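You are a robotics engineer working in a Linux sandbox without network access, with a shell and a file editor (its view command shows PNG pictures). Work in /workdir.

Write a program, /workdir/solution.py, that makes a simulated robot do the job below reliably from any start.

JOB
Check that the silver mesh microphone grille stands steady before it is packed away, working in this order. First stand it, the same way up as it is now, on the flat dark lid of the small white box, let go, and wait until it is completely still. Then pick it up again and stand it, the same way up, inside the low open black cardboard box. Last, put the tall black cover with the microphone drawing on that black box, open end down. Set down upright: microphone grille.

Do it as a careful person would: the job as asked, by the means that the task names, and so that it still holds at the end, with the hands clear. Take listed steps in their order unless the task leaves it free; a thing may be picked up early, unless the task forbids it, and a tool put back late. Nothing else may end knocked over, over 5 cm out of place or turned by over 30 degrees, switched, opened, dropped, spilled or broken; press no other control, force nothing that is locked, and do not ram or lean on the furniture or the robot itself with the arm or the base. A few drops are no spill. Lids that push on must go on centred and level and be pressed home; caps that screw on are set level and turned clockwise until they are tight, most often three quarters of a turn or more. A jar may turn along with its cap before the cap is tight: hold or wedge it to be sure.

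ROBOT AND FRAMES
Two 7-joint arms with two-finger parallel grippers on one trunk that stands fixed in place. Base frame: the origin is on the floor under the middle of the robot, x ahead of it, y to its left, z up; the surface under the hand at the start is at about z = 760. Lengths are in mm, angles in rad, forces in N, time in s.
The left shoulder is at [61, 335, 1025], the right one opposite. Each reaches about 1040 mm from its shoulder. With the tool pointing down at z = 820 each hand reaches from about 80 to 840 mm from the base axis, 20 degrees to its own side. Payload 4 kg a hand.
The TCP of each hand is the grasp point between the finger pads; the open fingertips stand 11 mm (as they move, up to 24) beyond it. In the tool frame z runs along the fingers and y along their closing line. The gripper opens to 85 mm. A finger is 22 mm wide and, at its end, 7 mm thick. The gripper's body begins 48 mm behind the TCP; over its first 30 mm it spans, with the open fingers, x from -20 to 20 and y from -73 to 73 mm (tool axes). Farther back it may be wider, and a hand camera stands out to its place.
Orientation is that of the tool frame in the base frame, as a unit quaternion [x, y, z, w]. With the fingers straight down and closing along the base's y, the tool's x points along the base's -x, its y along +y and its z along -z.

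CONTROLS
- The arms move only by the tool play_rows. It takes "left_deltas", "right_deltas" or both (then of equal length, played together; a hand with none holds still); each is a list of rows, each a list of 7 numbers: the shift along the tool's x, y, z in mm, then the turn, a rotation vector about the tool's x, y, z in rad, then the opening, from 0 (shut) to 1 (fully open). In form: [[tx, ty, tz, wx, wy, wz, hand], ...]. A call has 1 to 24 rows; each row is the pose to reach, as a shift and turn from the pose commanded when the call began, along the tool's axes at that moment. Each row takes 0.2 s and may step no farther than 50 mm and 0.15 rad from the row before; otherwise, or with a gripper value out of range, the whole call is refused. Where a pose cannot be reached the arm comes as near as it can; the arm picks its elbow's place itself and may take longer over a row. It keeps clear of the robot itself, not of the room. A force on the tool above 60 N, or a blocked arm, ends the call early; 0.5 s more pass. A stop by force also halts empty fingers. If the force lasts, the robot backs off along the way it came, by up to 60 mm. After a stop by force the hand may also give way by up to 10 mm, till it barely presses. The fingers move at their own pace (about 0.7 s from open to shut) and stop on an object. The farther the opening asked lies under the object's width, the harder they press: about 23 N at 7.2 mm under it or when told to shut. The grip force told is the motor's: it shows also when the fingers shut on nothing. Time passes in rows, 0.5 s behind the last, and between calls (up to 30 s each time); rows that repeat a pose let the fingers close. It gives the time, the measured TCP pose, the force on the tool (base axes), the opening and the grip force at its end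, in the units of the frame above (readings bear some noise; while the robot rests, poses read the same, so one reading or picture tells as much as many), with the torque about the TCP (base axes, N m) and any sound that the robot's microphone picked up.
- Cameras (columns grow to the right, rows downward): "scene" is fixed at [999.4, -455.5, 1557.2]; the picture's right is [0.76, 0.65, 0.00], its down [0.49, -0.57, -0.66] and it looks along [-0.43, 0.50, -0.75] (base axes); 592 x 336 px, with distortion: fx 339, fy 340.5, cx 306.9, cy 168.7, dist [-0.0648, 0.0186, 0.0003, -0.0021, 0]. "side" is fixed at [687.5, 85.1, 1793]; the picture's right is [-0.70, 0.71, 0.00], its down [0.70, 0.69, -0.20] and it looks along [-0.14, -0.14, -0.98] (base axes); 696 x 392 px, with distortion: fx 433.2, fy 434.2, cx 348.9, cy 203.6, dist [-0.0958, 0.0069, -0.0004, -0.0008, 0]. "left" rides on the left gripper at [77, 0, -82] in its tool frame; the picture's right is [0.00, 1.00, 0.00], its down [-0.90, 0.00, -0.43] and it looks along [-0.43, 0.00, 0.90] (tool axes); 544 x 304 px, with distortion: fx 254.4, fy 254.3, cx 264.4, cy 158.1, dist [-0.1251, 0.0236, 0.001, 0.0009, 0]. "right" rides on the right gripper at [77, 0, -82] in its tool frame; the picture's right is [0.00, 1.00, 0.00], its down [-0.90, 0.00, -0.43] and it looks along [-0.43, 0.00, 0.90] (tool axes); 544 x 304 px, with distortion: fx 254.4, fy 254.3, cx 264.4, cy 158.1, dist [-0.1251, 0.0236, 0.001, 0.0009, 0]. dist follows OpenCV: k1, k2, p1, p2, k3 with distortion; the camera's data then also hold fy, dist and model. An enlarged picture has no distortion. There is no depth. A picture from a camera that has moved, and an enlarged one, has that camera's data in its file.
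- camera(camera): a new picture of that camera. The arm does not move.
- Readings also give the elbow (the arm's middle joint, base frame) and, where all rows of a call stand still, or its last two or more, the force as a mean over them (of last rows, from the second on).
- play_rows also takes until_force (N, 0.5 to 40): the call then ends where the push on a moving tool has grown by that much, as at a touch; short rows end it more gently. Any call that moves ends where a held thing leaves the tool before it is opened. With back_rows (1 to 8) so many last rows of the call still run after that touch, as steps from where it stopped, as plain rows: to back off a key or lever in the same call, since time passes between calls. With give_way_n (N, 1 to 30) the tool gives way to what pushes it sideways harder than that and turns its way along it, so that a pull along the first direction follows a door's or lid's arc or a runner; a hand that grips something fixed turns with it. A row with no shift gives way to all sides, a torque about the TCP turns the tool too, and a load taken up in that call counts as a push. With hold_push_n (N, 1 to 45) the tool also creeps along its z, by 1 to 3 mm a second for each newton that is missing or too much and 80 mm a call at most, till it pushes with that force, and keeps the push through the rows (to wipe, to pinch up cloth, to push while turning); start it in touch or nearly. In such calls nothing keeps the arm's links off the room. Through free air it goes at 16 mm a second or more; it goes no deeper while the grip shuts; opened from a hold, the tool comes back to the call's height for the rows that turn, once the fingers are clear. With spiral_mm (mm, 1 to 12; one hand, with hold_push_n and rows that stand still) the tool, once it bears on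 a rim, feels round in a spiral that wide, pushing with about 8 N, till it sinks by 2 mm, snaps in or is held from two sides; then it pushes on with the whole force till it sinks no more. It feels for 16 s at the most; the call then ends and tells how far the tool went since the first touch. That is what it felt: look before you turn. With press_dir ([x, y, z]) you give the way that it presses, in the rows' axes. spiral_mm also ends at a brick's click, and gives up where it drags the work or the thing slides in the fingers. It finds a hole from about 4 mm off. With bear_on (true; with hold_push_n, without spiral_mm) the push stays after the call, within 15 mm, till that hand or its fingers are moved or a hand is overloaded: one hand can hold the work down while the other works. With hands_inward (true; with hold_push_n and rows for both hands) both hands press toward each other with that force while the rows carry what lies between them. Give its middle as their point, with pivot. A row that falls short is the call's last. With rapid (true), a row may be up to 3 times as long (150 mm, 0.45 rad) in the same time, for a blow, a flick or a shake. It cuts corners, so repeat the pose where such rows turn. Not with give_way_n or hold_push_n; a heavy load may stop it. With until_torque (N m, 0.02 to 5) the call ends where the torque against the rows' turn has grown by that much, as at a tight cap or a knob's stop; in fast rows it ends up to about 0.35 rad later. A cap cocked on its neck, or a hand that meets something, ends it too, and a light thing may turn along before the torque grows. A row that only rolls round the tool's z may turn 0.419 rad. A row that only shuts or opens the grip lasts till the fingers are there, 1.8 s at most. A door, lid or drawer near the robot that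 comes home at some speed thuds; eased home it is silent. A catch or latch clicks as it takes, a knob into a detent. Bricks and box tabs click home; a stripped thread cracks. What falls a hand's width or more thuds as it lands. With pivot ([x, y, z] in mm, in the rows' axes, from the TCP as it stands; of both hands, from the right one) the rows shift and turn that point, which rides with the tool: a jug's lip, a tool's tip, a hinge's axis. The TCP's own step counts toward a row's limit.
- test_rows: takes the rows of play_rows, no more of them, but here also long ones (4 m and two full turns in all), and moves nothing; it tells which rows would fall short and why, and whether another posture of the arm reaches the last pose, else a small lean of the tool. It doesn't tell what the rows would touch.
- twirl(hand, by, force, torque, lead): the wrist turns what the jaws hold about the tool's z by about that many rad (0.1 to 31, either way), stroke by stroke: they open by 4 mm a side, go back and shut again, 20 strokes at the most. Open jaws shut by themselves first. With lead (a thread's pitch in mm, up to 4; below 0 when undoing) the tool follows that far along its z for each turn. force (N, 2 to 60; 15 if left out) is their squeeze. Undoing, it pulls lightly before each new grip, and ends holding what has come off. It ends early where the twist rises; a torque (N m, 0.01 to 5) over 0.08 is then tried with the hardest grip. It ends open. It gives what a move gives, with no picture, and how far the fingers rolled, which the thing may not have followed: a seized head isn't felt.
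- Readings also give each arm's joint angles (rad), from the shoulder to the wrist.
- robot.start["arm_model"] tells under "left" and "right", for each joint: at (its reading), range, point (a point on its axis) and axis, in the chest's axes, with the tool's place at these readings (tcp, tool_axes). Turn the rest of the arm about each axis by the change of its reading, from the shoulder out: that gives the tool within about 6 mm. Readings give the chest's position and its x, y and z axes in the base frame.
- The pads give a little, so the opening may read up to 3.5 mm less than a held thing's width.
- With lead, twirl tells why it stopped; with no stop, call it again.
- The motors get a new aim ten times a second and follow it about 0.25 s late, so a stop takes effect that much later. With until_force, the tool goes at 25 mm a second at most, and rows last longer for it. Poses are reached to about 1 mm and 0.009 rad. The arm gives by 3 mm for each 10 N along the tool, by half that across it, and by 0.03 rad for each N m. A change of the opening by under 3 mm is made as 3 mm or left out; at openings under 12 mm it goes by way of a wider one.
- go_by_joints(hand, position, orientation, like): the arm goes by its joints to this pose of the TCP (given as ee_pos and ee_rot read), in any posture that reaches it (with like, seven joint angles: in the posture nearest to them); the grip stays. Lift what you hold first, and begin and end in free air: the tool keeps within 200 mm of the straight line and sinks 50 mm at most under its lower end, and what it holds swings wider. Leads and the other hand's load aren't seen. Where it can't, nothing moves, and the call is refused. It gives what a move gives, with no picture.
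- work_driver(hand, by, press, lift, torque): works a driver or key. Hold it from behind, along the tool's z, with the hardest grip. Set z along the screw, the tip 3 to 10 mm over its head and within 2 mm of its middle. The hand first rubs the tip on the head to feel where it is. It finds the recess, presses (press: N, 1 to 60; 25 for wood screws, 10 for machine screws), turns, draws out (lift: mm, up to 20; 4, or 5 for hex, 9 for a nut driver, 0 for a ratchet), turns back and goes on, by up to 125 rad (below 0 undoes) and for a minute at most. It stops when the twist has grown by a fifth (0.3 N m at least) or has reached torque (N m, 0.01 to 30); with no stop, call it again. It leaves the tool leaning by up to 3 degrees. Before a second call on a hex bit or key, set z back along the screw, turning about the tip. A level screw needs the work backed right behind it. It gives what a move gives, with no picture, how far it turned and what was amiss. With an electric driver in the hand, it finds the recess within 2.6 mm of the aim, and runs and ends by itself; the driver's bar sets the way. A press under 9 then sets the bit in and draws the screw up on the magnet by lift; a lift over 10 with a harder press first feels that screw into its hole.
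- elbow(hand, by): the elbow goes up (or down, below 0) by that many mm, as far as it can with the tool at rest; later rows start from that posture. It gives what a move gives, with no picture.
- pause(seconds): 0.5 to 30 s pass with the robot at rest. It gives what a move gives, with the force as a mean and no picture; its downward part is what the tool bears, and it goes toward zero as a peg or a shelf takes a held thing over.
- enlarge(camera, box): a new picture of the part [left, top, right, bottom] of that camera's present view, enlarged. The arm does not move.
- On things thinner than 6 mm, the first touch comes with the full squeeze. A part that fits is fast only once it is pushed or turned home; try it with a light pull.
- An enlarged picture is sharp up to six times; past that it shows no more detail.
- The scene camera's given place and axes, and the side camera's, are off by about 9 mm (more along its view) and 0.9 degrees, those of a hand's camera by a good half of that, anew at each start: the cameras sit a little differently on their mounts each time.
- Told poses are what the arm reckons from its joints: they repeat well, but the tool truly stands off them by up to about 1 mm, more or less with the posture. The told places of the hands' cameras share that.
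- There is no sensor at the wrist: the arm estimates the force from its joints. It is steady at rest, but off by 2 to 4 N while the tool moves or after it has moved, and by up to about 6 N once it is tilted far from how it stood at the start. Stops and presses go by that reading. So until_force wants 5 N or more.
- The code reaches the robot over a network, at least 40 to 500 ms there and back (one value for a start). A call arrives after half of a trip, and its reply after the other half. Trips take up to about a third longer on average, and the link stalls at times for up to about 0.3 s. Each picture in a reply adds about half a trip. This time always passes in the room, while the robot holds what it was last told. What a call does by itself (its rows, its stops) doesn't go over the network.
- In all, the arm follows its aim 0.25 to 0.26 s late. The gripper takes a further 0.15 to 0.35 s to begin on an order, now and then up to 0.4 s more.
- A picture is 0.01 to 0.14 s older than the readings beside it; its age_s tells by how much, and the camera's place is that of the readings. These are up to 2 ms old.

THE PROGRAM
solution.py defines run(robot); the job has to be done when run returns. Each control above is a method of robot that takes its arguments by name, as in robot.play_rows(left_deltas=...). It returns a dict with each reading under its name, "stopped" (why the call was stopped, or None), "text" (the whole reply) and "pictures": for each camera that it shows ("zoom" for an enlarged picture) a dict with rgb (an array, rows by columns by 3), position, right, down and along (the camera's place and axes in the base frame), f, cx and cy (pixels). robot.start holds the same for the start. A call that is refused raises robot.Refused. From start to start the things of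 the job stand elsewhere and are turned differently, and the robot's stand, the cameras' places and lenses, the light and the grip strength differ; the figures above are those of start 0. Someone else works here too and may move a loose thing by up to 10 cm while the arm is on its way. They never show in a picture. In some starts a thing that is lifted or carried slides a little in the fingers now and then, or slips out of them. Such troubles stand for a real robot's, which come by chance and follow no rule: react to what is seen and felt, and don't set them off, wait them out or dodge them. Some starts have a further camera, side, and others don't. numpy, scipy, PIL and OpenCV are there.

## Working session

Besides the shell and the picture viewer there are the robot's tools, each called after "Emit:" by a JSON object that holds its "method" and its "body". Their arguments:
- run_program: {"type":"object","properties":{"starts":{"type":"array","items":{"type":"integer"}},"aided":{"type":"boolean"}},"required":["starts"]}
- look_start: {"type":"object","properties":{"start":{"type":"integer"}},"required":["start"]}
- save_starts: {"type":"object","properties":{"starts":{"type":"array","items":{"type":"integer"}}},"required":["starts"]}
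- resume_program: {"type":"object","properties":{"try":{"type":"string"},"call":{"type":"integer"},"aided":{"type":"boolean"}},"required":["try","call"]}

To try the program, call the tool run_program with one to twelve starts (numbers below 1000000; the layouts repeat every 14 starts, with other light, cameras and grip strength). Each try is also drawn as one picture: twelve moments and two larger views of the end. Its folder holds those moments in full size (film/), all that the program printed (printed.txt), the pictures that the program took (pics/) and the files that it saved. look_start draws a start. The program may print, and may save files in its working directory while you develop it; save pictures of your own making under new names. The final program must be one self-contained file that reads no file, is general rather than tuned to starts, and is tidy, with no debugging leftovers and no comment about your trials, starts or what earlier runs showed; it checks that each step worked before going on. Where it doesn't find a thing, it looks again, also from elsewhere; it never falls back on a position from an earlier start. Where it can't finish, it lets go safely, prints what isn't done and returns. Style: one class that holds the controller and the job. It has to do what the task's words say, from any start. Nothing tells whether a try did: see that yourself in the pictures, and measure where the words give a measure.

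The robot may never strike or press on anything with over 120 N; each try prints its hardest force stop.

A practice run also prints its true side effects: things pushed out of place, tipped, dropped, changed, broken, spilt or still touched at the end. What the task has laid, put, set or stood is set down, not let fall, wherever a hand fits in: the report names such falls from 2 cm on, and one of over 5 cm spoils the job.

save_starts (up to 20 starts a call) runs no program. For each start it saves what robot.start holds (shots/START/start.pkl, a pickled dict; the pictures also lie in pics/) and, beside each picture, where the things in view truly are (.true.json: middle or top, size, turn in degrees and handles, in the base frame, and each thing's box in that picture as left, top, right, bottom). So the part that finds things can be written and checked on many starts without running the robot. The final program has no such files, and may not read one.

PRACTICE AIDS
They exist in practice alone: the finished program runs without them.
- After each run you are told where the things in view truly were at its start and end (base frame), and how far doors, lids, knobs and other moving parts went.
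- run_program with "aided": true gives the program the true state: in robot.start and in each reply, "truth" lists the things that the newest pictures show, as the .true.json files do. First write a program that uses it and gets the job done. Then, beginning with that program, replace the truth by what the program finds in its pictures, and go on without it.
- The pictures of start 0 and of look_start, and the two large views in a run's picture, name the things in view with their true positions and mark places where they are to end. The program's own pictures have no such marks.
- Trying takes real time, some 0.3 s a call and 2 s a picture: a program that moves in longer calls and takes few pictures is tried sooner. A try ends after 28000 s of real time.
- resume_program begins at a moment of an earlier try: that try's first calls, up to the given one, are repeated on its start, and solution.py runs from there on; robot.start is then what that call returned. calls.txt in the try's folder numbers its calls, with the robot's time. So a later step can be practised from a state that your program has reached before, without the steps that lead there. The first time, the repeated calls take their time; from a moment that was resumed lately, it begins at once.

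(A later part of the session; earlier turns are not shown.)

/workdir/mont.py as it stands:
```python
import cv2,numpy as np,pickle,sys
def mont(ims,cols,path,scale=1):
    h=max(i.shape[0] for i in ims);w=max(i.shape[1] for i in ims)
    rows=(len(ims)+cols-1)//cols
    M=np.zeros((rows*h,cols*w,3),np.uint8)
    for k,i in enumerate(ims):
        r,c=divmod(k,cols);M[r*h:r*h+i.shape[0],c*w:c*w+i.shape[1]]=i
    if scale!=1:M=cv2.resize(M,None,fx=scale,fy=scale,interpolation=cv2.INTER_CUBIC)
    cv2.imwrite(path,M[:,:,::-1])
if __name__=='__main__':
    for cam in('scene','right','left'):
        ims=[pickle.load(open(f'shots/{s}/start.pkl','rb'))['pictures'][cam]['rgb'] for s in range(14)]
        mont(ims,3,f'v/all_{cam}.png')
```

View /workdir/v/all_scene.png

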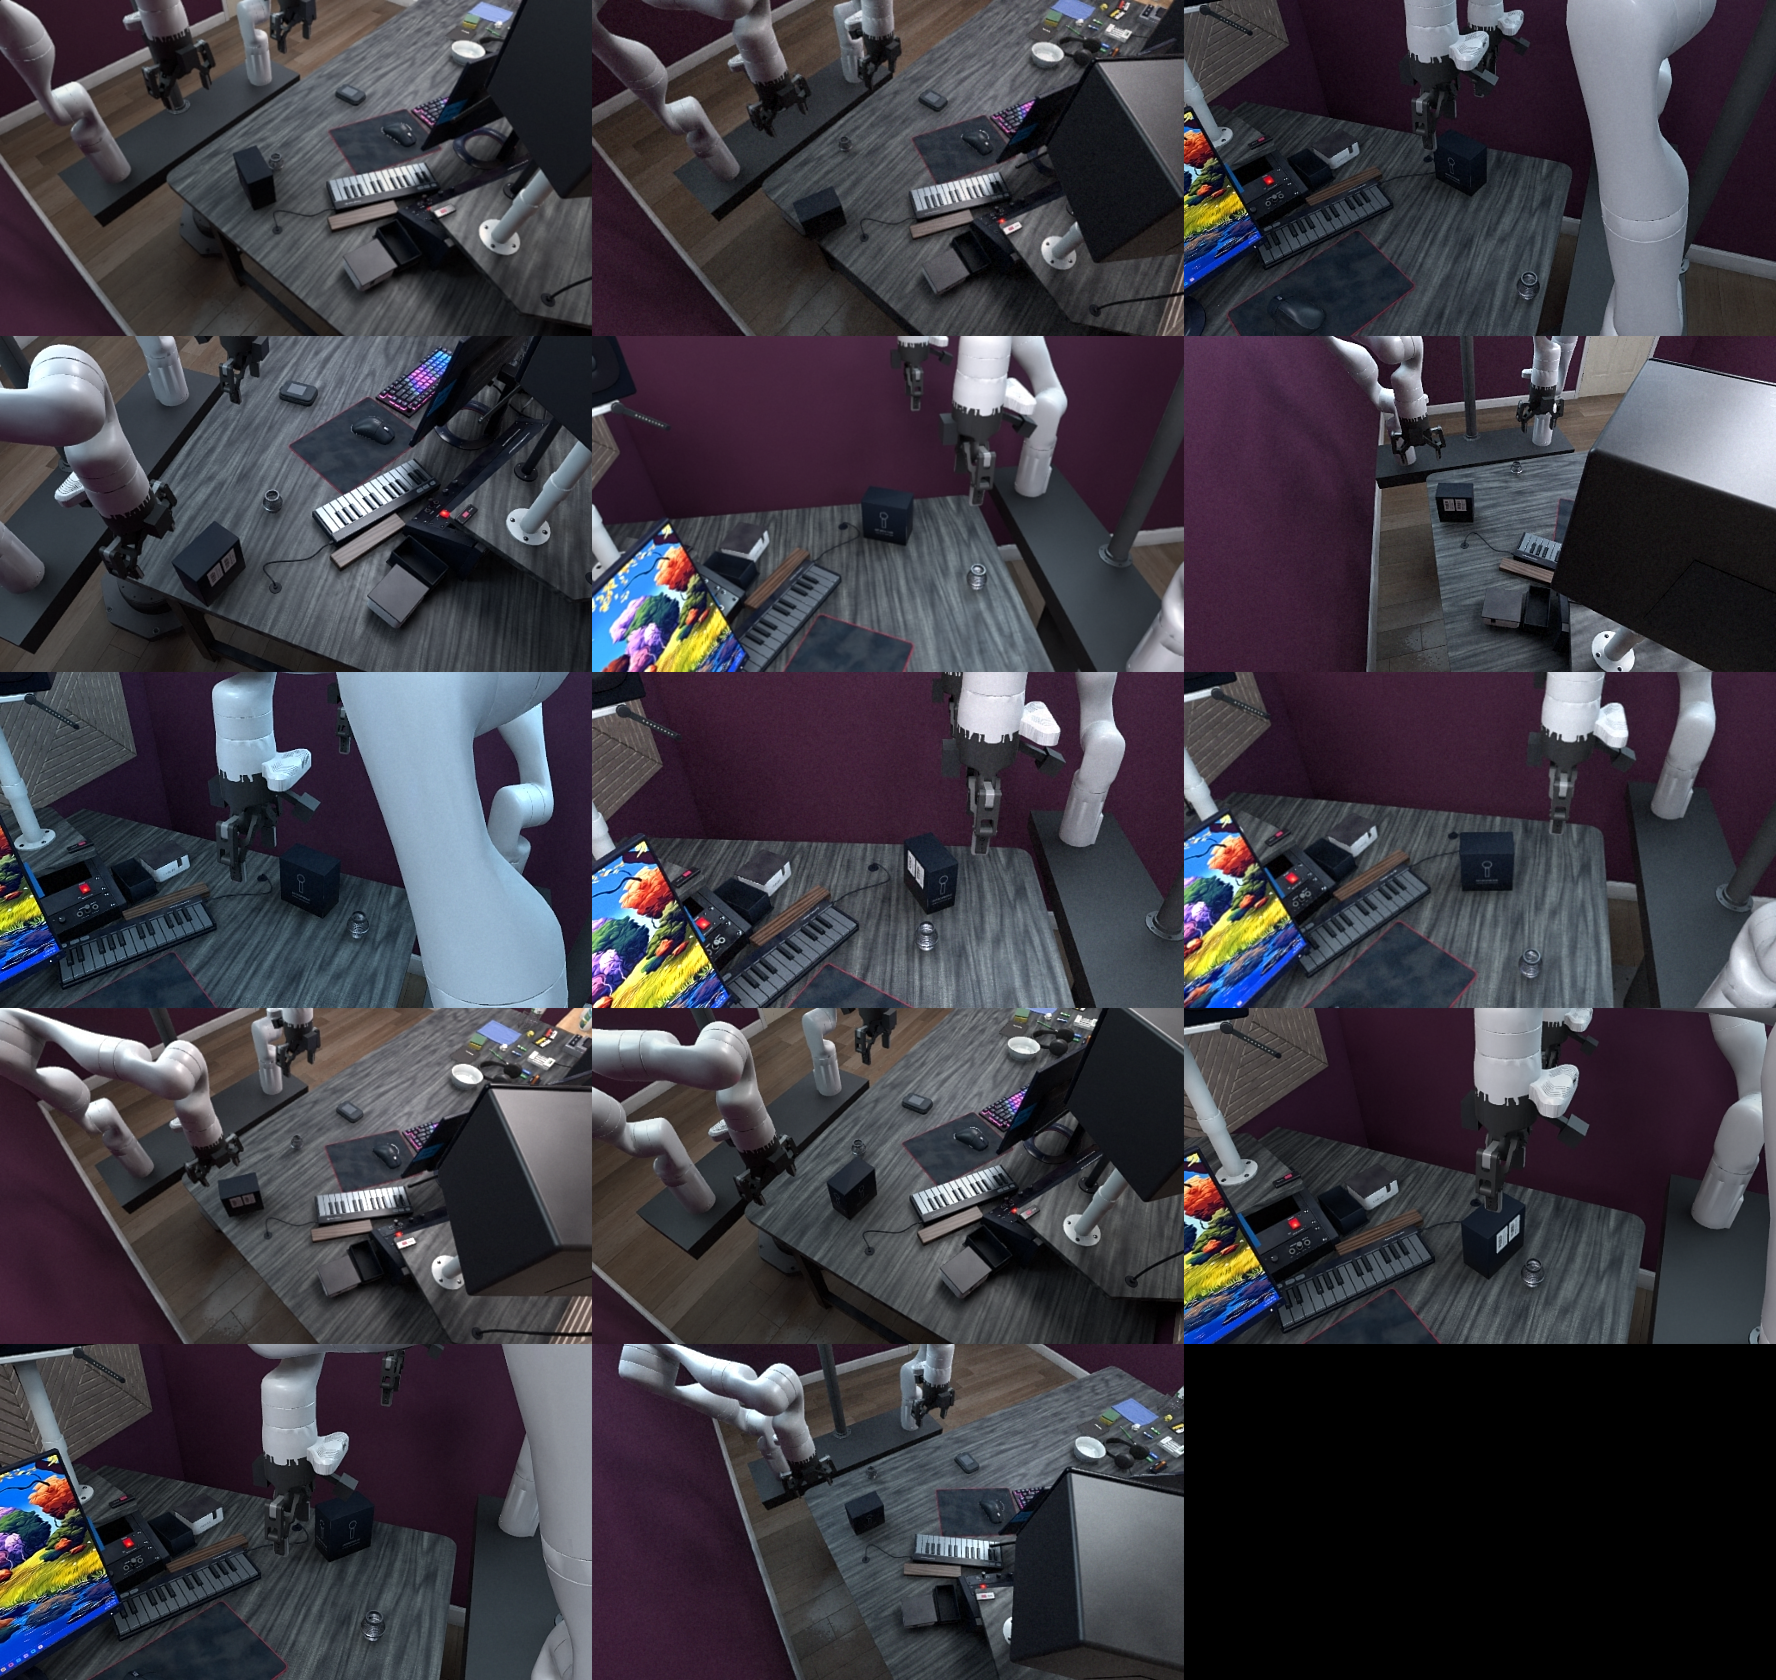

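View /workdir/v/all_right.png

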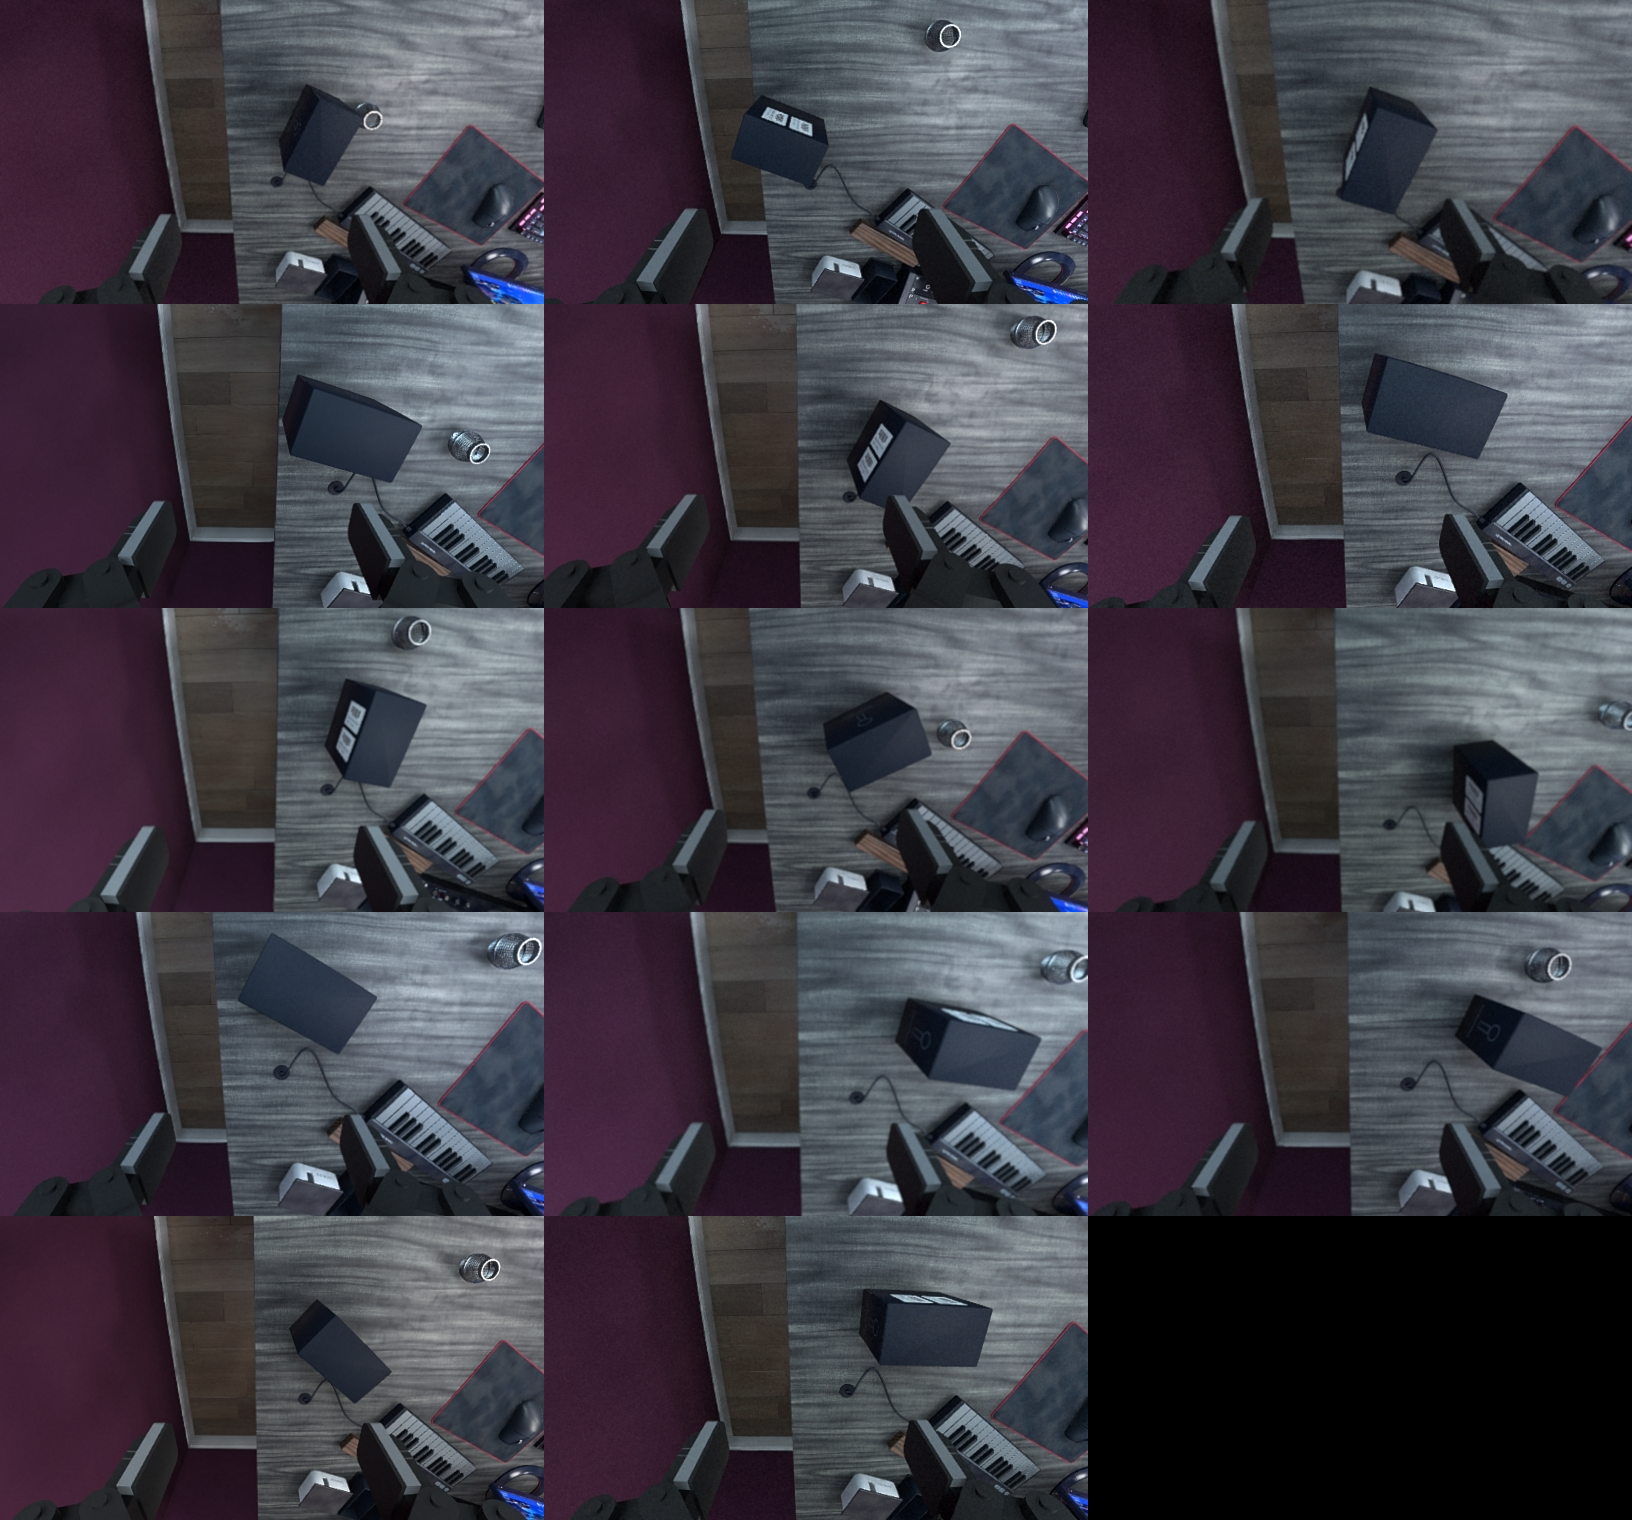

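```bash
cd /workdir; cat > solution.py <<'E'
import numpy as np
from PIL import Image
def run(robot):
    tr=robot.start['truth']
    print(type(tr), tr if not isinstance(tr,list) else tr[:3])
    for cam in ('scene','side'):
        p=robot.start['pictures'][cam]
        for name,P,half in (('box',(885,-30,790),40),('box2',(893,5,790),26)):
            d=np.array(P)-p['position']
            u=p['cx']+p['f']*d@p['right']/(d@p['along']);v=p['cy']+p['f']*d@p['down']/(d@p['along'])
            r=robot.enlarge(camera=cam,box=[int(u-half*1.5),int(v-half),int(u+half*1.5),int(v+half)])
            z=r['pictures']['zoom']
            print({k:(v.shape if k=='rgb' else v) for k,v in z.items()}, r['text'])
            Image.fromarray(z['rgb']).save(f'{cam}_{name}.png')
E
```

```text
(no output)
```

Emit:
{"method": "run_program", "body": {"starts": [3,7], "aided": true}}

```text
start 3: the program ran to its end; ended at 1 s after 4 calls; force stops 0; side effects: none; picture: runs/002_start3/film.png
truly, at the start (base frame, mm): microphone grille middle [526.0, 42.0, 787.0], turned -144.0 degrees; cable box lid middle [868.0, -88.0, 807.0], turned -112.0 degrees; microphone box top [893.0, 5.0, 764.0], turned -115.0 degrees; microphone box lid middle [483.0, -177.0, 823.0], turned 164.0 degrees; microphone box middle [893.0, 5.0, 785.0], turned -115.0 degrees; top c piano key middle [662.0, 46.0, 783.0], turned to -0.0 degrees (shut 0.0, open 4.0); high b piano key middle [671.0, 63.0, 783.0], turned to -0.0 degrees (shut 0.0, open 4.0); high a piano key middle [681.0, 83.0, 783.0], turned to -0.0 degrees (shut 0.0, open 4.0); music keyboard cord middle [621.0, -87.0, 768.0]; high g piano key middle [693.0, 100.0, 783.0], turned to -0.0 degrees (shut 0.0, open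 4.0); high a sharp piano key middle [697.0, 58.0, 787.0], turned to -0.0 degrees (shut 0.0, open 4.0); high f piano key middle [709.0, 114.0, 783.0], turned to -0.0 degrees (shut 0.0, open 4.0); high g sharp piano key middle [710.0, 75.0, 787.0], turned to -0.0 degrees (shut 0.0, open 4.0); high e piano key middle [720.0, 129.0, 783.0], turned to -0.0 degrees (shut 0.0, open 4.0); high f sharp piano key middle [722.0, 91.0, 787.0], turned to -0.0 degrees (shut 0.0, open 4.0); high d piano key middle [730.0, 149.0, 783.0], turned to -0.0 degrees (shut 0.0, open 4.0)
truly, at the end (base frame, mm): microphone grille middle [526.0, 42.0, 787.0], turned -144.0 degrees; cable box lid middle [868.0, -88.0, 807.0], turned -112.0 degrees; microphone box top [893.0, 5.0, 764.0], turned -115.0 degrees; microphone box lid middle [483.0, -177.0, 823.0], turned 164.0 degrees; microphone box middle [893.0, 5.0, 785.0], turned -115.0 degrees; top c piano key middle [662.0, 46.0, 783.0], turned to -0.0 degrees (shut 0.0, open 4.0); high b piano key middle [671.0, 63.0, 783.0], turned to -0.0 degrees (shut 0.0, open 4.0); high a piano key middle [681.0, 83.0, 783.0], turned to -0.0 degrees (shut 0.0, open 4.0); music keyboard cord middle [621.0, -87.0, 768.0]; high g piano key middle [693.0, 100.0, 783.0], turned to -0.0 degrees (shut 0.0, open 4.0); high a sharp piano key middle [697.0, 58.0, 787.0], turned to -0.0 degrees (shut 0.0, open 4.0); high f piano key middle [709.0, 114.0, 783.0], turned to -0.0 degrees (shut 0.0, open 4.0); high g sharp piano key middle [710.0, 75.0, 787.0], turned to -0.0 degrees (shut 0.0, open 4.0); high e piano key middle [720.0, 129.0, 783.0], turned to -0.0 degrees (shut 0.0, open 4.0); high f sharp piano key middle [722.0, 91.0, 787.0], turned to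 -0.0 degrees (shut 0.0, open 4.0); high d piano key middle [730.0, 149.0, 783.0], turned to -0.0 degrees (shut 0.0, open 4.0)
truly, parts that move: top c piano key turns from 0 (shut) to 4 (open) degrees: -0 at the start, -0 to -0 on the way, -0 at the end; high b piano key turns from 0 (shut) to 4 (open) degrees: -0 at the start, -0 to -0 on the way, -0 at the end; high a piano key turns from 0 (shut) to 4 (open) degrees: -0 at the start, -0 to -0 on the way, -0 at the end; high g piano key turns from 0 (shut) to 4 (open) degrees: -0 at the start, -0 to -0 on the way, -0 at the end; high a sharp piano key turns from 0 (shut) to 4 (open) degrees: -0 at the start, -0 to -0 on the way, -0 at the end; high f piano key turns from 0 (shut) to 4 (open) degrees: -0 at the start, -0 to -0 on the way, -0 at the end; high g sharp piano key turns from 0 (shut) to 4 (open) degrees: -0 at the start, -0 to -0 on the way, -0 at the end; high e piano key turns from 0 (shut) to 4 (open) degrees: -0 at the start, -0 to -0 on the way, -0 at the end
<class 'list'> [{'name': 'microphone grille', 'centre': [526.0, 42.0, 787.0], 'size': [48.0, 46.0, 55.0], 'yaw': -144.0, 'tilt': 0, 'foot_top_z': [760.0, 815.0]}, {'name': 'cable box lid', 'centre': [868.0, -88.0, 807.0], 'size': [102.0, 87.0, 8.0], 'yaw': -112.0, 'tilt': 0, 'foot_top_z': [803.0, 811.0]}, {'name': 'microphone box', 'top': [893.0, 5.0, 764.0], 'size': [54.0, 100.0], 'yaw': -115.0}]
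{'position': array([ 826.2, -502.8, 1640.1]), 'right': array([0.936, 0.352, 0.   ]), 'down': array([ 0.2873, -0.764 , -0.5776]), 'along': array([-0.2033,  0.5407, -0.8163]), 'f': 1786.4, 'cx': -130.6, 'cy': -112.4, 'age_s': 0.064, 'rgb': (335, 592, 3)} 4.13 times; it has an f, cx and cy of its own
{'position': array([ 826.2, -502.8, 1640.1]), 'right': array([0.936, 0.352, 0.   ]), 'down': array([ 0.2873, -0.764 , -0.5776]), 'along': array([-0.2033,  0.5407, -0.8163]), 'f': 2758.8, 'cx': -405.5, 'cy': -186.6, 'age_s': 0.057, 'rgb': (335, 592, 3)} 6.37 times; it has an f, cx and cy of its own
{'position': array([ 465.3,  -74.3, 2139.4]), 'right': array([-0.1139, -0.9935,  0.    ]), 'down': array([-0.9886,  0.1133, -0.0989]), 'along': array([ 0.0982, -0.0113, -0.9951]), 'f': 2329.5, 'cx': 507.5, 'cy': 665.6, 'age_s': 0.096, 'rgb': (390, 696, 3)} 4.80 times; it has an f, cx and cy of its own
{'position': array([ 465.3,  -74.3, 2139.4]), 'right': array([-0.1139, -0.9935,  0.    ]), 'down': array([-0.9886,  0.1133, -0.0989]), 'along': array([ 0.0982, -0.0113, -0.9951]), 'f': 3581.8, 'cx': 681.9, 'cy': 925.1, 'age_s': 0.092, 'rgb': (390, 696, 3)} 7.38 times; it has an f, cx and cy of its own

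start 7: the program ran to its end; ended at 1 s after 4 calls; force stops 0; side effects: none; picture: runs/002_start7/film.png
truly, at the start (base frame, mm): microphone grille middle [483.0, 86.0, 787.0], turned -92.0 degrees; cable box lid middle [868.0, -87.0, 807.0], turned -112.0 degrees; microphone box top [893.0, 5.0, 764.0], turned -115.0 degrees; microphone box lid middle [478.0, -66.0, 823.0], turned -152.0 degrees; microphone box middle [893.0, 5.0, 785.0], turned -115.0 degrees; music keyboard cord middle [621.0, -87.0, 768.0]; top c piano key middle [662.0, 46.0, 783.0], turned to -0.0 degrees (shut 0.0, open 4.0); high b piano key middle [671.0, 64.0, 783.0], turned to -0.0 degrees (shut 0.0, open 4.0); high a piano key middle [681.0, 83.0, 783.0], turned to -0.0 degrees (shut 0.0, open 4.0); earphone case lid middle [430.0, 450.0, 779.0], turned to -0.0 degrees (shut 0.0, open 120.0); high g piano key middle [693.0, 100.0, 783.0], turned to -0.0 degrees (shut 0.0, open 4.0); sticky note middle [834.0, 302.0, 1002.0], turned -112.0 degrees; high f piano key middle [709.0, 115.0, 783.0], turned to -0.0 degrees (shut 0.0, open 4.0); high a sharp piano key middle [697.0, 58.0, 787.0], turned to -0.0 degrees (shut 0.0, open 4.0)
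truly, at the end (base frame, mm): microphone grille middle [483.0, 86.0, 787.0], turned -92.0 degrees; cable box lid middle [868.0, -87.0, 807.0], turned -112.0 degrees; microphone box top [893.0, 5.0, 764.0], turned -115.0 degrees; microphone box lid middle [478.0, -66.0, 823.0], turned -152.0 degrees; microphone box middle [893.0, 5.0, 785.0], turned -115.0 degrees; music keyboard cord middle [621.0, -87.0, 768.0]; top c piano key middle [662.0, 46.0, 783.0], turned to -0.0 degrees (shut 0.0, open 4.0); high b piano key middle [671.0, 64.0, 783.0], turned to -0.0 degrees (shut 0.0, open 4.0); high a piano key middle [681.0, 83.0, 783.0], turned to -0.0 degrees (shut 0.0, open 4.0); earphone case lid middle [430.0, 450.0, 779.0], turned to -0.0 degrees (shut 0.0, open 120.0); high g piano key middle [693.0, 100.0, 783.0], turned to -0.0 degrees (shut 0.0, open 4.0); sticky note middle [834.0, 302.0, 1002.0], turned -112.0 degrees; high f piano key middle [709.0, 115.0, 783.0], turned to -0.0 degrees (shut 0.0, open 4.0); high a sharp piano key middle [697.0, 58.0, 787.0], turned to -0.0 degrees (shut 0.0, open 4.0)
truly, parts that move: top c piano key turns from 0 (shut) to 4 (open) degrees: -0 at the start, -0 to -0 on the way, -0 at the end; high b piano key turns from 0 (shut) to 4 (open) degrees: -0 at the start, -0 to -0 on the way, -0 at the end; high a piano key turns from 0 (shut) to 4 (open) degrees: -0 at the start, -0 to -0 on the way, -0 at the end; earphone case lid turns from 0 (shut) to 120 (open) degrees: -0 at the start, -0 to -0 on the way, -0 at the end; high g piano key turns from 0 (shut) to 4 (open) degrees: -0 at the start, -0 to -0 on the way, -0 at the end; high f piano key turns from 0 (shut) to 4 (open) degrees: -0 at the start, -0 to -0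 on the way, -0 at the end; high a sharp piano key turns from 0 (shut) to 4 (open) degrees: -0 at the start, -0 to -0 on the way, -0 at the end
<class 'list'> [{'name': 'microphone grille', 'centre': [483.0, 86.0, 787.0], 'size': [48.0, 46.0, 55.0], 'yaw': -92.0, 'tilt': 0, 'foot_top_z': [760.0, 815.0]}, {'name': 'cable box lid', 'centre': [868.0, -87.0, 807.0], 'size': [102.0, 87.0, 8.0], 'yaw': -112.0, 'tilt': 0, 'foot_top_z': [803.0, 811.0]}, {'name': 'microphone box', 'top': [893.0, 5.0, 764.0], 'size': [54.0, 100.0], 'yaw': -115.0}]
{'position': array([ 514.7,  673.9, 1472.4]), 'right': array([-0.9982, -0.0599,  0.    ]), 'down': array([-0.0363,  0.6053, -0.7952]), 'along': array([ 0.0476, -0.7938, -0.6064]), 'f': 1794.0, 'cx': 897.6, 'cy': -18.0, 'age_s': 0.048, 'rgb': (335, 592, 3)} 4.14 times; it has an f, cx and cy of its own
{'position': array([ 514.7,  673.9, 1472.4]), 'right': array([-0.9982, -0.0599,  0.    ]), 'down': array([-0.0363,  0.6053, -0.7952]), 'along': array([ 0.0476, -0.7938, -0.6064]), 'f': 2754.3, 'cx': 1270.0, 'cy': -186.4, 'age_s': 0.024, 'rgb': (335, 592, 3)} 6.36 times; it has an f, cx and cy of its own
{'position': array([ 749.1,    2.3, 1787. ]), 'right': array([-0.0049,  1.    ,  0.    ]), 'down': array([ 0.9796,  0.0048, -0.2007]), 'along': array([-0.2007, -0.001 , -0.9797]), 'f': 1686.7, 'cx': 409.5, 'cy': -404.6, 'age_s': 0.018, 'rgb': (390, 696, 3)} 4.66 times; it has an f, cx and cy of its own
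{'position': array([ 749.1,    2.3, 1787. ]), 'right': array([-0.0049,  1.    ,  0.    ]), 'down': array([ 0.9796,  0.0048, -0.2007]), 'along': array([-0.2007, -0.001 , -0.9797]), 'f': 2601.5, 'cx': 346.5, 'cy': -748.2, 'age_s': 0.017, 'rgb': (390, 696, 3)} 7.19 times; it has an f, cx and cy of its own
```

```bash
cd /workdir; ls -R runs | head -60; python3 -c "
from mont import *
ims=[cv2.imread(f'runs/002_start{s}/{c}_{n}.png')[:,:,::-1] for s in (3,7) for c in ('scene','side') for n in('box','box2')]
ims=[(255*(i/255.)**0.55).astype(np.uint8) for i in ims]
mont(ims,2,'v/a.png')"
```

```text
runs:
002_start3
002_start7

runs/002_start3:
calls.txt
film
film.png
pics
printed.txt
scene_box.png
scene_box2.png
side_box.png
side_box2.png
solution.py

runs/002_start3/film:
00_0s.png
01_0s.png
02_0s.png
03_0s.png
04_0s.png
05_0s.png
06_1s.png
07_1s.png
08_1s.png
09_1s.png
10_1s.png
11_1s.png

runs/002_start3/pics:
000_left.json
000_left.png
000_right.json
000_right.png
000_scene.json
000_scene.png
000_side.json
000_side.png
001_zoom.json
001_zoom.png
002_zoom.json
002_zoom.png
003_zoom.json
003_zoom.png
004_zoom.json
004_zoom.png

runs/002_start7:
calls.txt
film
film.png
pics
printed.txt
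scene_box.png
scene_box2.png
side_box.png
side_box2.png
solution.py
```

View /workdir/v/a.png

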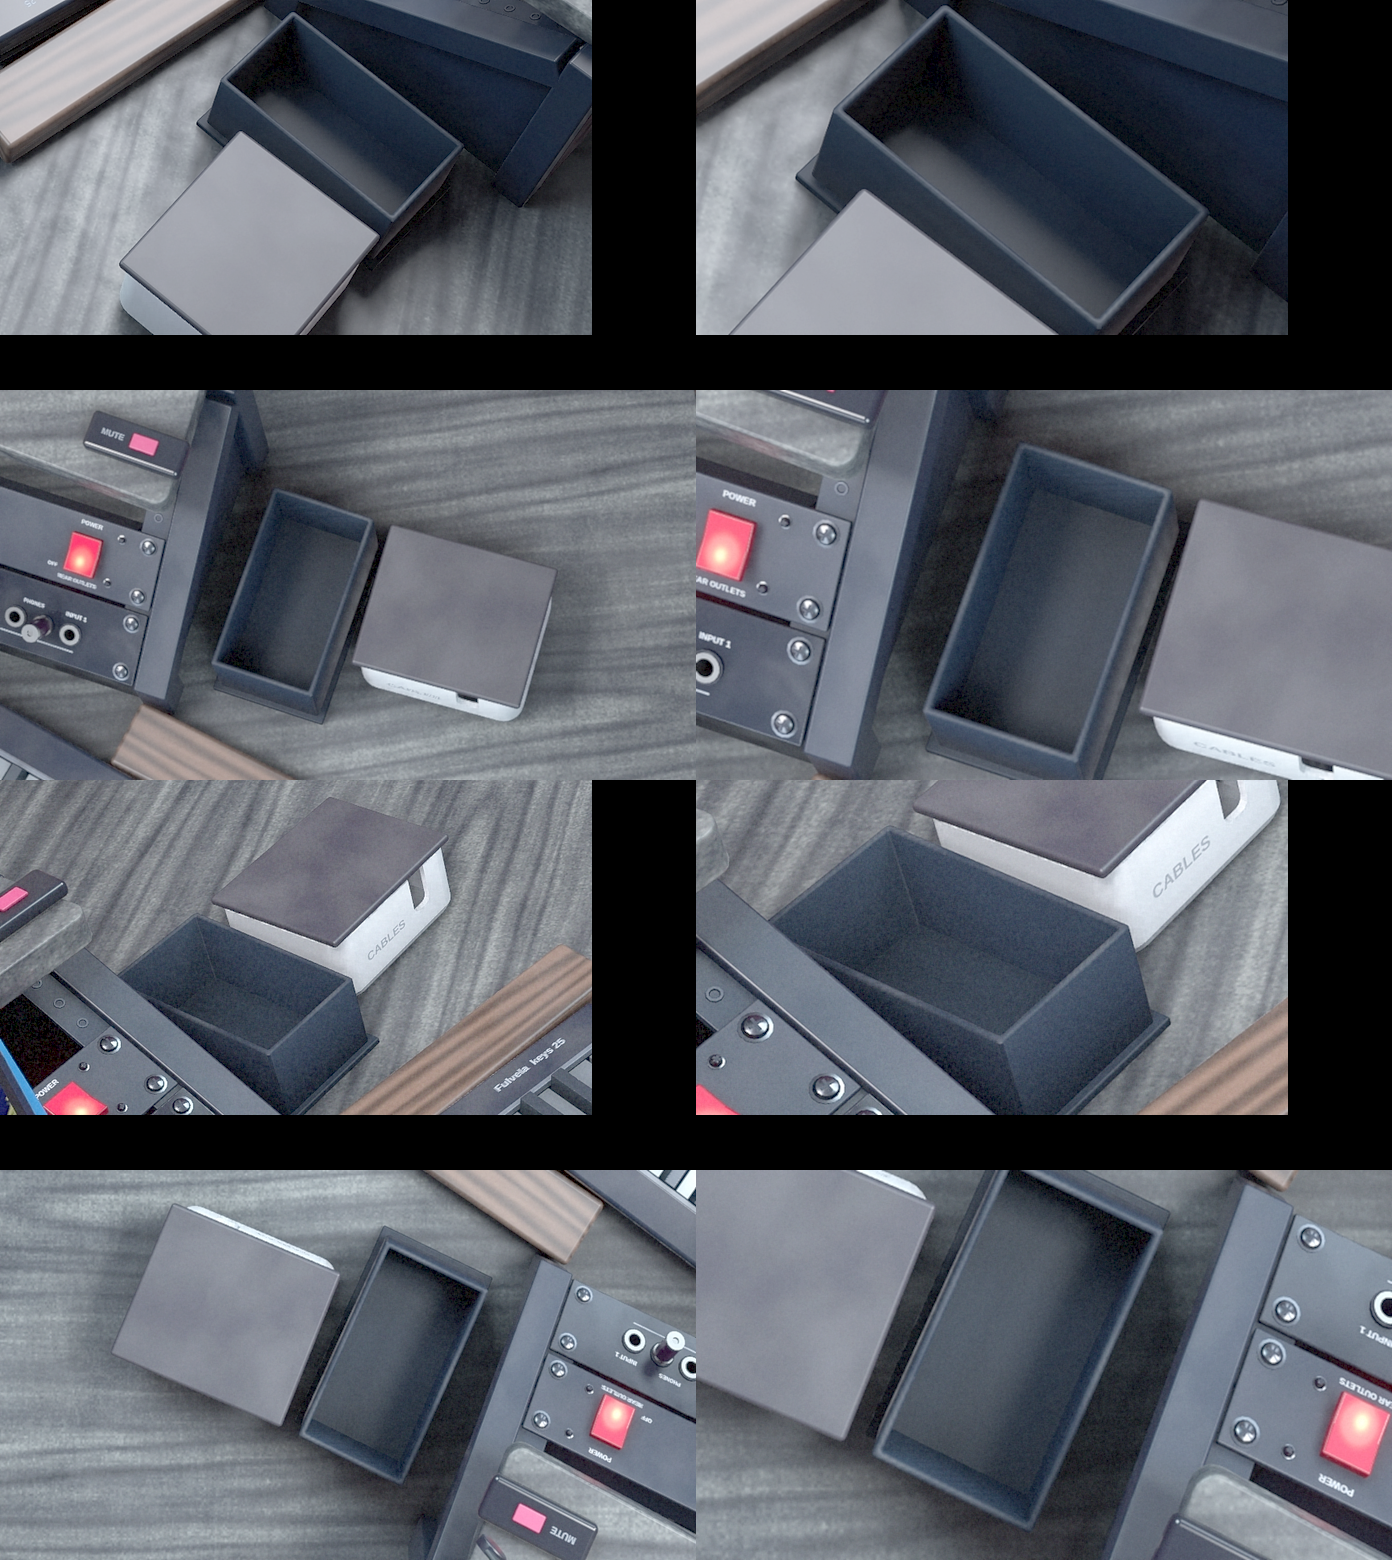

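View /workdir/runs/002_start7/film.png

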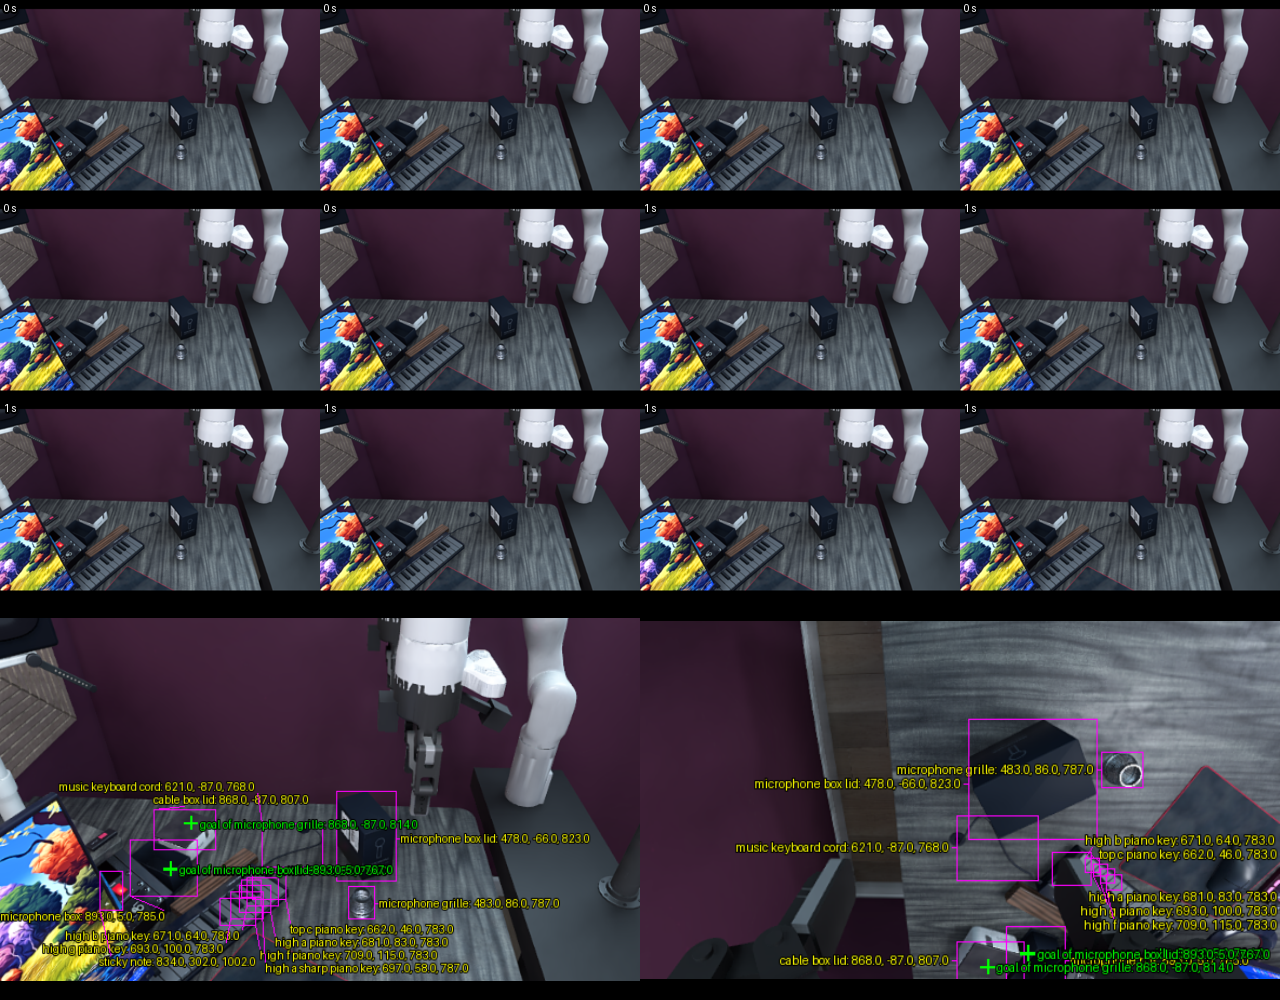

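```bash
cd /workdir; python3 -c "
from mont import *
ims=[pickle.load(open(f'shots/{s}/start.pkl','rb'))['pictures']['side']['rgb'] for s in (1,2,3,5,9,13)]
ims=[(255*(i/255.)**0.7).astype(np.uint8) for i in ims]
mont(ims,2,'v/a.png')"; cat runs/002_start7/calls.txt; python3 - <<'E'
import pickle
for s in range(14):
    d=pickle.load(open(f'/workdir/shots/{s}/start.pkl','rb'))
    print(s,d['left_ee_rot'],d['left_joint angles'],d['right_joint angles'],[(c,p['f'],p['rgb'].shape) for c,p in d['pictures'].items()], d['pictures']['left']['dist'])
E
```

```text
1 0.1 s enlarge
2 0.3 s enlarge
3 0.5 s enlarge
4 0.8 s enlarge
0 [0.0, 1.0, 0.0, 0.002] [0.157, 0.293, -0.443, 1.285, 0.126, 1.588, 2.56] [-0.077, 0.243, -0.634, 1.33, 0.143, 1.613, 2.608] [('scene', 339.0, (336, 592, 3)), ('right', 254.4, (304, 544, 3)), ('left', 254.4, (304, 544, 3)), ('side', 433.2, (392, 696, 3))] [-0.1251  0.0236  0.001   0.0009  0.    ]
1 [-0.001, 1.0, 0.001, 0.0] [0.358, 0.386, -0.328, 1.203, 0.122, 1.573, 2.477] [-0.319, 0.237, -0.878, 1.381, 0.182, 1.606, 2.606] [('scene', 331.0, (336, 592, 3)), ('right', 254.4, (304, 544, 3)), ('left', 254.4, (304, 544, 3)), ('side', 446.6, (392, 696, 3))] [-0.1251  0.0236  0.001   0.0009  0.    ]
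2 [0.0, 1.0, -0.001, 0.002] [-0.014, 0.267, -0.602, 1.318, 0.152, 1.599, 2.574] [0.021, 0.361, -0.654, 1.477, 0.22, 1.379, 2.457] [('scene', 433.0, (336, 592, 3)), ('right', 254.4, (304, 544, 3)), ('left', 254.4, (304, 544, 3)), ('side', 502.4, (392, 696, 3))] [-0.1251  0.0236  0.001   0.0009  0.    ]
3 [0.0, 1.0, 0.0, 0.0] [0.141, 0.339, -0.478, 1.485, 0.157, 1.356, 2.512] [-0.648, 0.565, -1.295, 1.543, 0.546, 1.447, 2.468] [('scene', 433.0, (336, 592, 3)), ('right', 254.4, (304, 544, 3)), ('left', 254.4, (304, 544, 3)), ('side', 485.4, (392, 696, 3))] [-0.1251  0.0236  0.001   0.0009  0.    ]
4 [0.0, 1.0, 0.0, 0.0] [0.126, 0.302, -0.489, 1.283, 0.14, 1.59, 2.548] [-0.73, 0.545, -1.412, 1.436, 0.539, 1.6, 2.505] [('scene', 408.7, (336, 592, 3)), ('right', 254.4, (304, 544, 3)), ('left', 254.4, (304, 544, 3)), ('side', 332.5, (392, 696, 3))] [-0.1251  0.0236  0.001   0.0009  0.    ]
5 [0.001, 1.0, 0.0, 0.0] [0.096, 0.323, -0.522, 1.463, 0.161, 1.398, 2.52] [-0.468, 0.55, -1.136, 1.457, 0.499, 1.447, 2.47] [('scene', 293.0, (336, 592, 3)), ('right', 254.4, (304, 544, 3)), ('left', 254.4, (304, 544, 3)), ('side', 326.7, (392, 696, 3))] [-0.1251  0.0236  0.001   0.0009  0.    ]
6 [0.0, 1.0, 0.0, 0.0] [0.129, 0.354, -0.555, 1.34, 0.185, 1.497, 2.473] [-0.909, 0.499, -1.499, 1.461, 0.497, 1.632, 2.597] [('scene', 433.0, (336, 592, 3)), ('right', 254.4, (304, 544, 3)), ('left', 254.4, (304, 544, 3)), ('side', 339.5, (392, 696, 3))] [-0.1251  0.0236  0.001   0.0009  0.    ]
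7 [0.0, 1.0, 0.0, 0.0] [-0.106, 0.251, -0.672, 1.377, 0.155, 1.566, 2.592] [-0.066, 0.302, -0.698, 1.4, 0.192, 1.508, 2.522] [('scene', 433.0, (336, 592, 3)), ('right', 254.4, (304, 544, 3)), ('left', 254.4, (304, 544, 3)), ('side', 361.6, (392, 696, 3))] [-0.1251  0.0236  0.001   0.0009  0.    ]
8 [0.0, 1.0, 0.0, -0.001] [0.056, 0.166, -0.353, 1.435, 0.056, 1.553, 2.737] [-0.255, 0.325, -0.908, 1.497, 0.257, 1.443, 2.482] [('scene', 433.0, (336, 592, 3)), ('right', 254.4, (304, 544, 3)), ('left', 254.4, (304, 544, 3)), ('side', 334.6, (392, 696, 3))] [-0.1251  0.0236  0.001   0.0009  0.    ]
9 [0.0, 1.0, 0.0, 0.0] [0.068, 0.225, -0.436, 1.339, 0.094, 1.599, 2.649] [-0.166, 0.531, -0.833, 1.312, 0.387, 1.461, 2.505] [('scene', 301.8, (336, 592, 3)), ('right', 254.4, (304, 544, 3)), ('left', 254.4, (304, 544, 3)), ('side', 502.4, (392, 696, 3))] [-0.1251  0.0236  0.001   0.0009  0.    ]
10 [0.0, 1.0, 0.0, 0.0] [0.131, 0.3, -0.485, 1.267, 0.138, 1.606, 2.548] [-0.74, 0.56, -1.37, 1.553, 0.55, 1.478, 2.489] [('scene', 356.0, (336, 592, 3)), ('right', 254.4, (304, 544, 3)), ('left', 254.4, (304, 544, 3)), ('side', 330.4, (392, 696, 3))] [-0.1251  0.0236  0.001   0.0009  0.    ]
11 [0.0, 1.0, 0.0, 0.0] [0.051, 0.312, -0.593, 1.304, 0.173, 1.576, 2.52] [-0.499, 0.531, -1.162, 1.424, 0.485, 1.496, 2.496] [('scene', 433.0, (336, 592, 3)), ('right', 254.4, (304, 544, 3)), ('left', 254.4, (304, 544, 3)), ('side', 387.0, (392, 696, 3))] [-0.1251  0.0236  0.001   0.0009  0.    ]
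12 [0.0, 1.0, 0.0, 0.0] [-0.251, 0.398, -0.681, 1.475, 0.253, 1.358, 2.698] [-0.169, 0.255, -0.742, 1.389, 0.171, 1.564, 2.583] [('scene', 433.0, (336, 592, 3)), ('right', 254.4, (304, 544, 3)), ('left', 254.4, (304, 544, 3)), ('side', 335.5, (392, 696, 3))] [-0.1251  0.0236  0.001   0.0009  0.    ]
13 [0.0, 1.0, 0.0, 0.0] [-0.286, 0.386, -1.061, 1.395, 0.333, 1.553, 2.393] [-0.635, 0.599, -1.381, 1.454, 0.585, 1.562, 2.423] [('scene', 278.9, (336, 592, 3)), ('right', 254.4, (304, 544, 3)), ('left', 254.4, (304, 544, 3)), ('side', 335.9, (392, 696, 3))] [-0.1251  0.0236  0.001   0.0009  0.    ]
```

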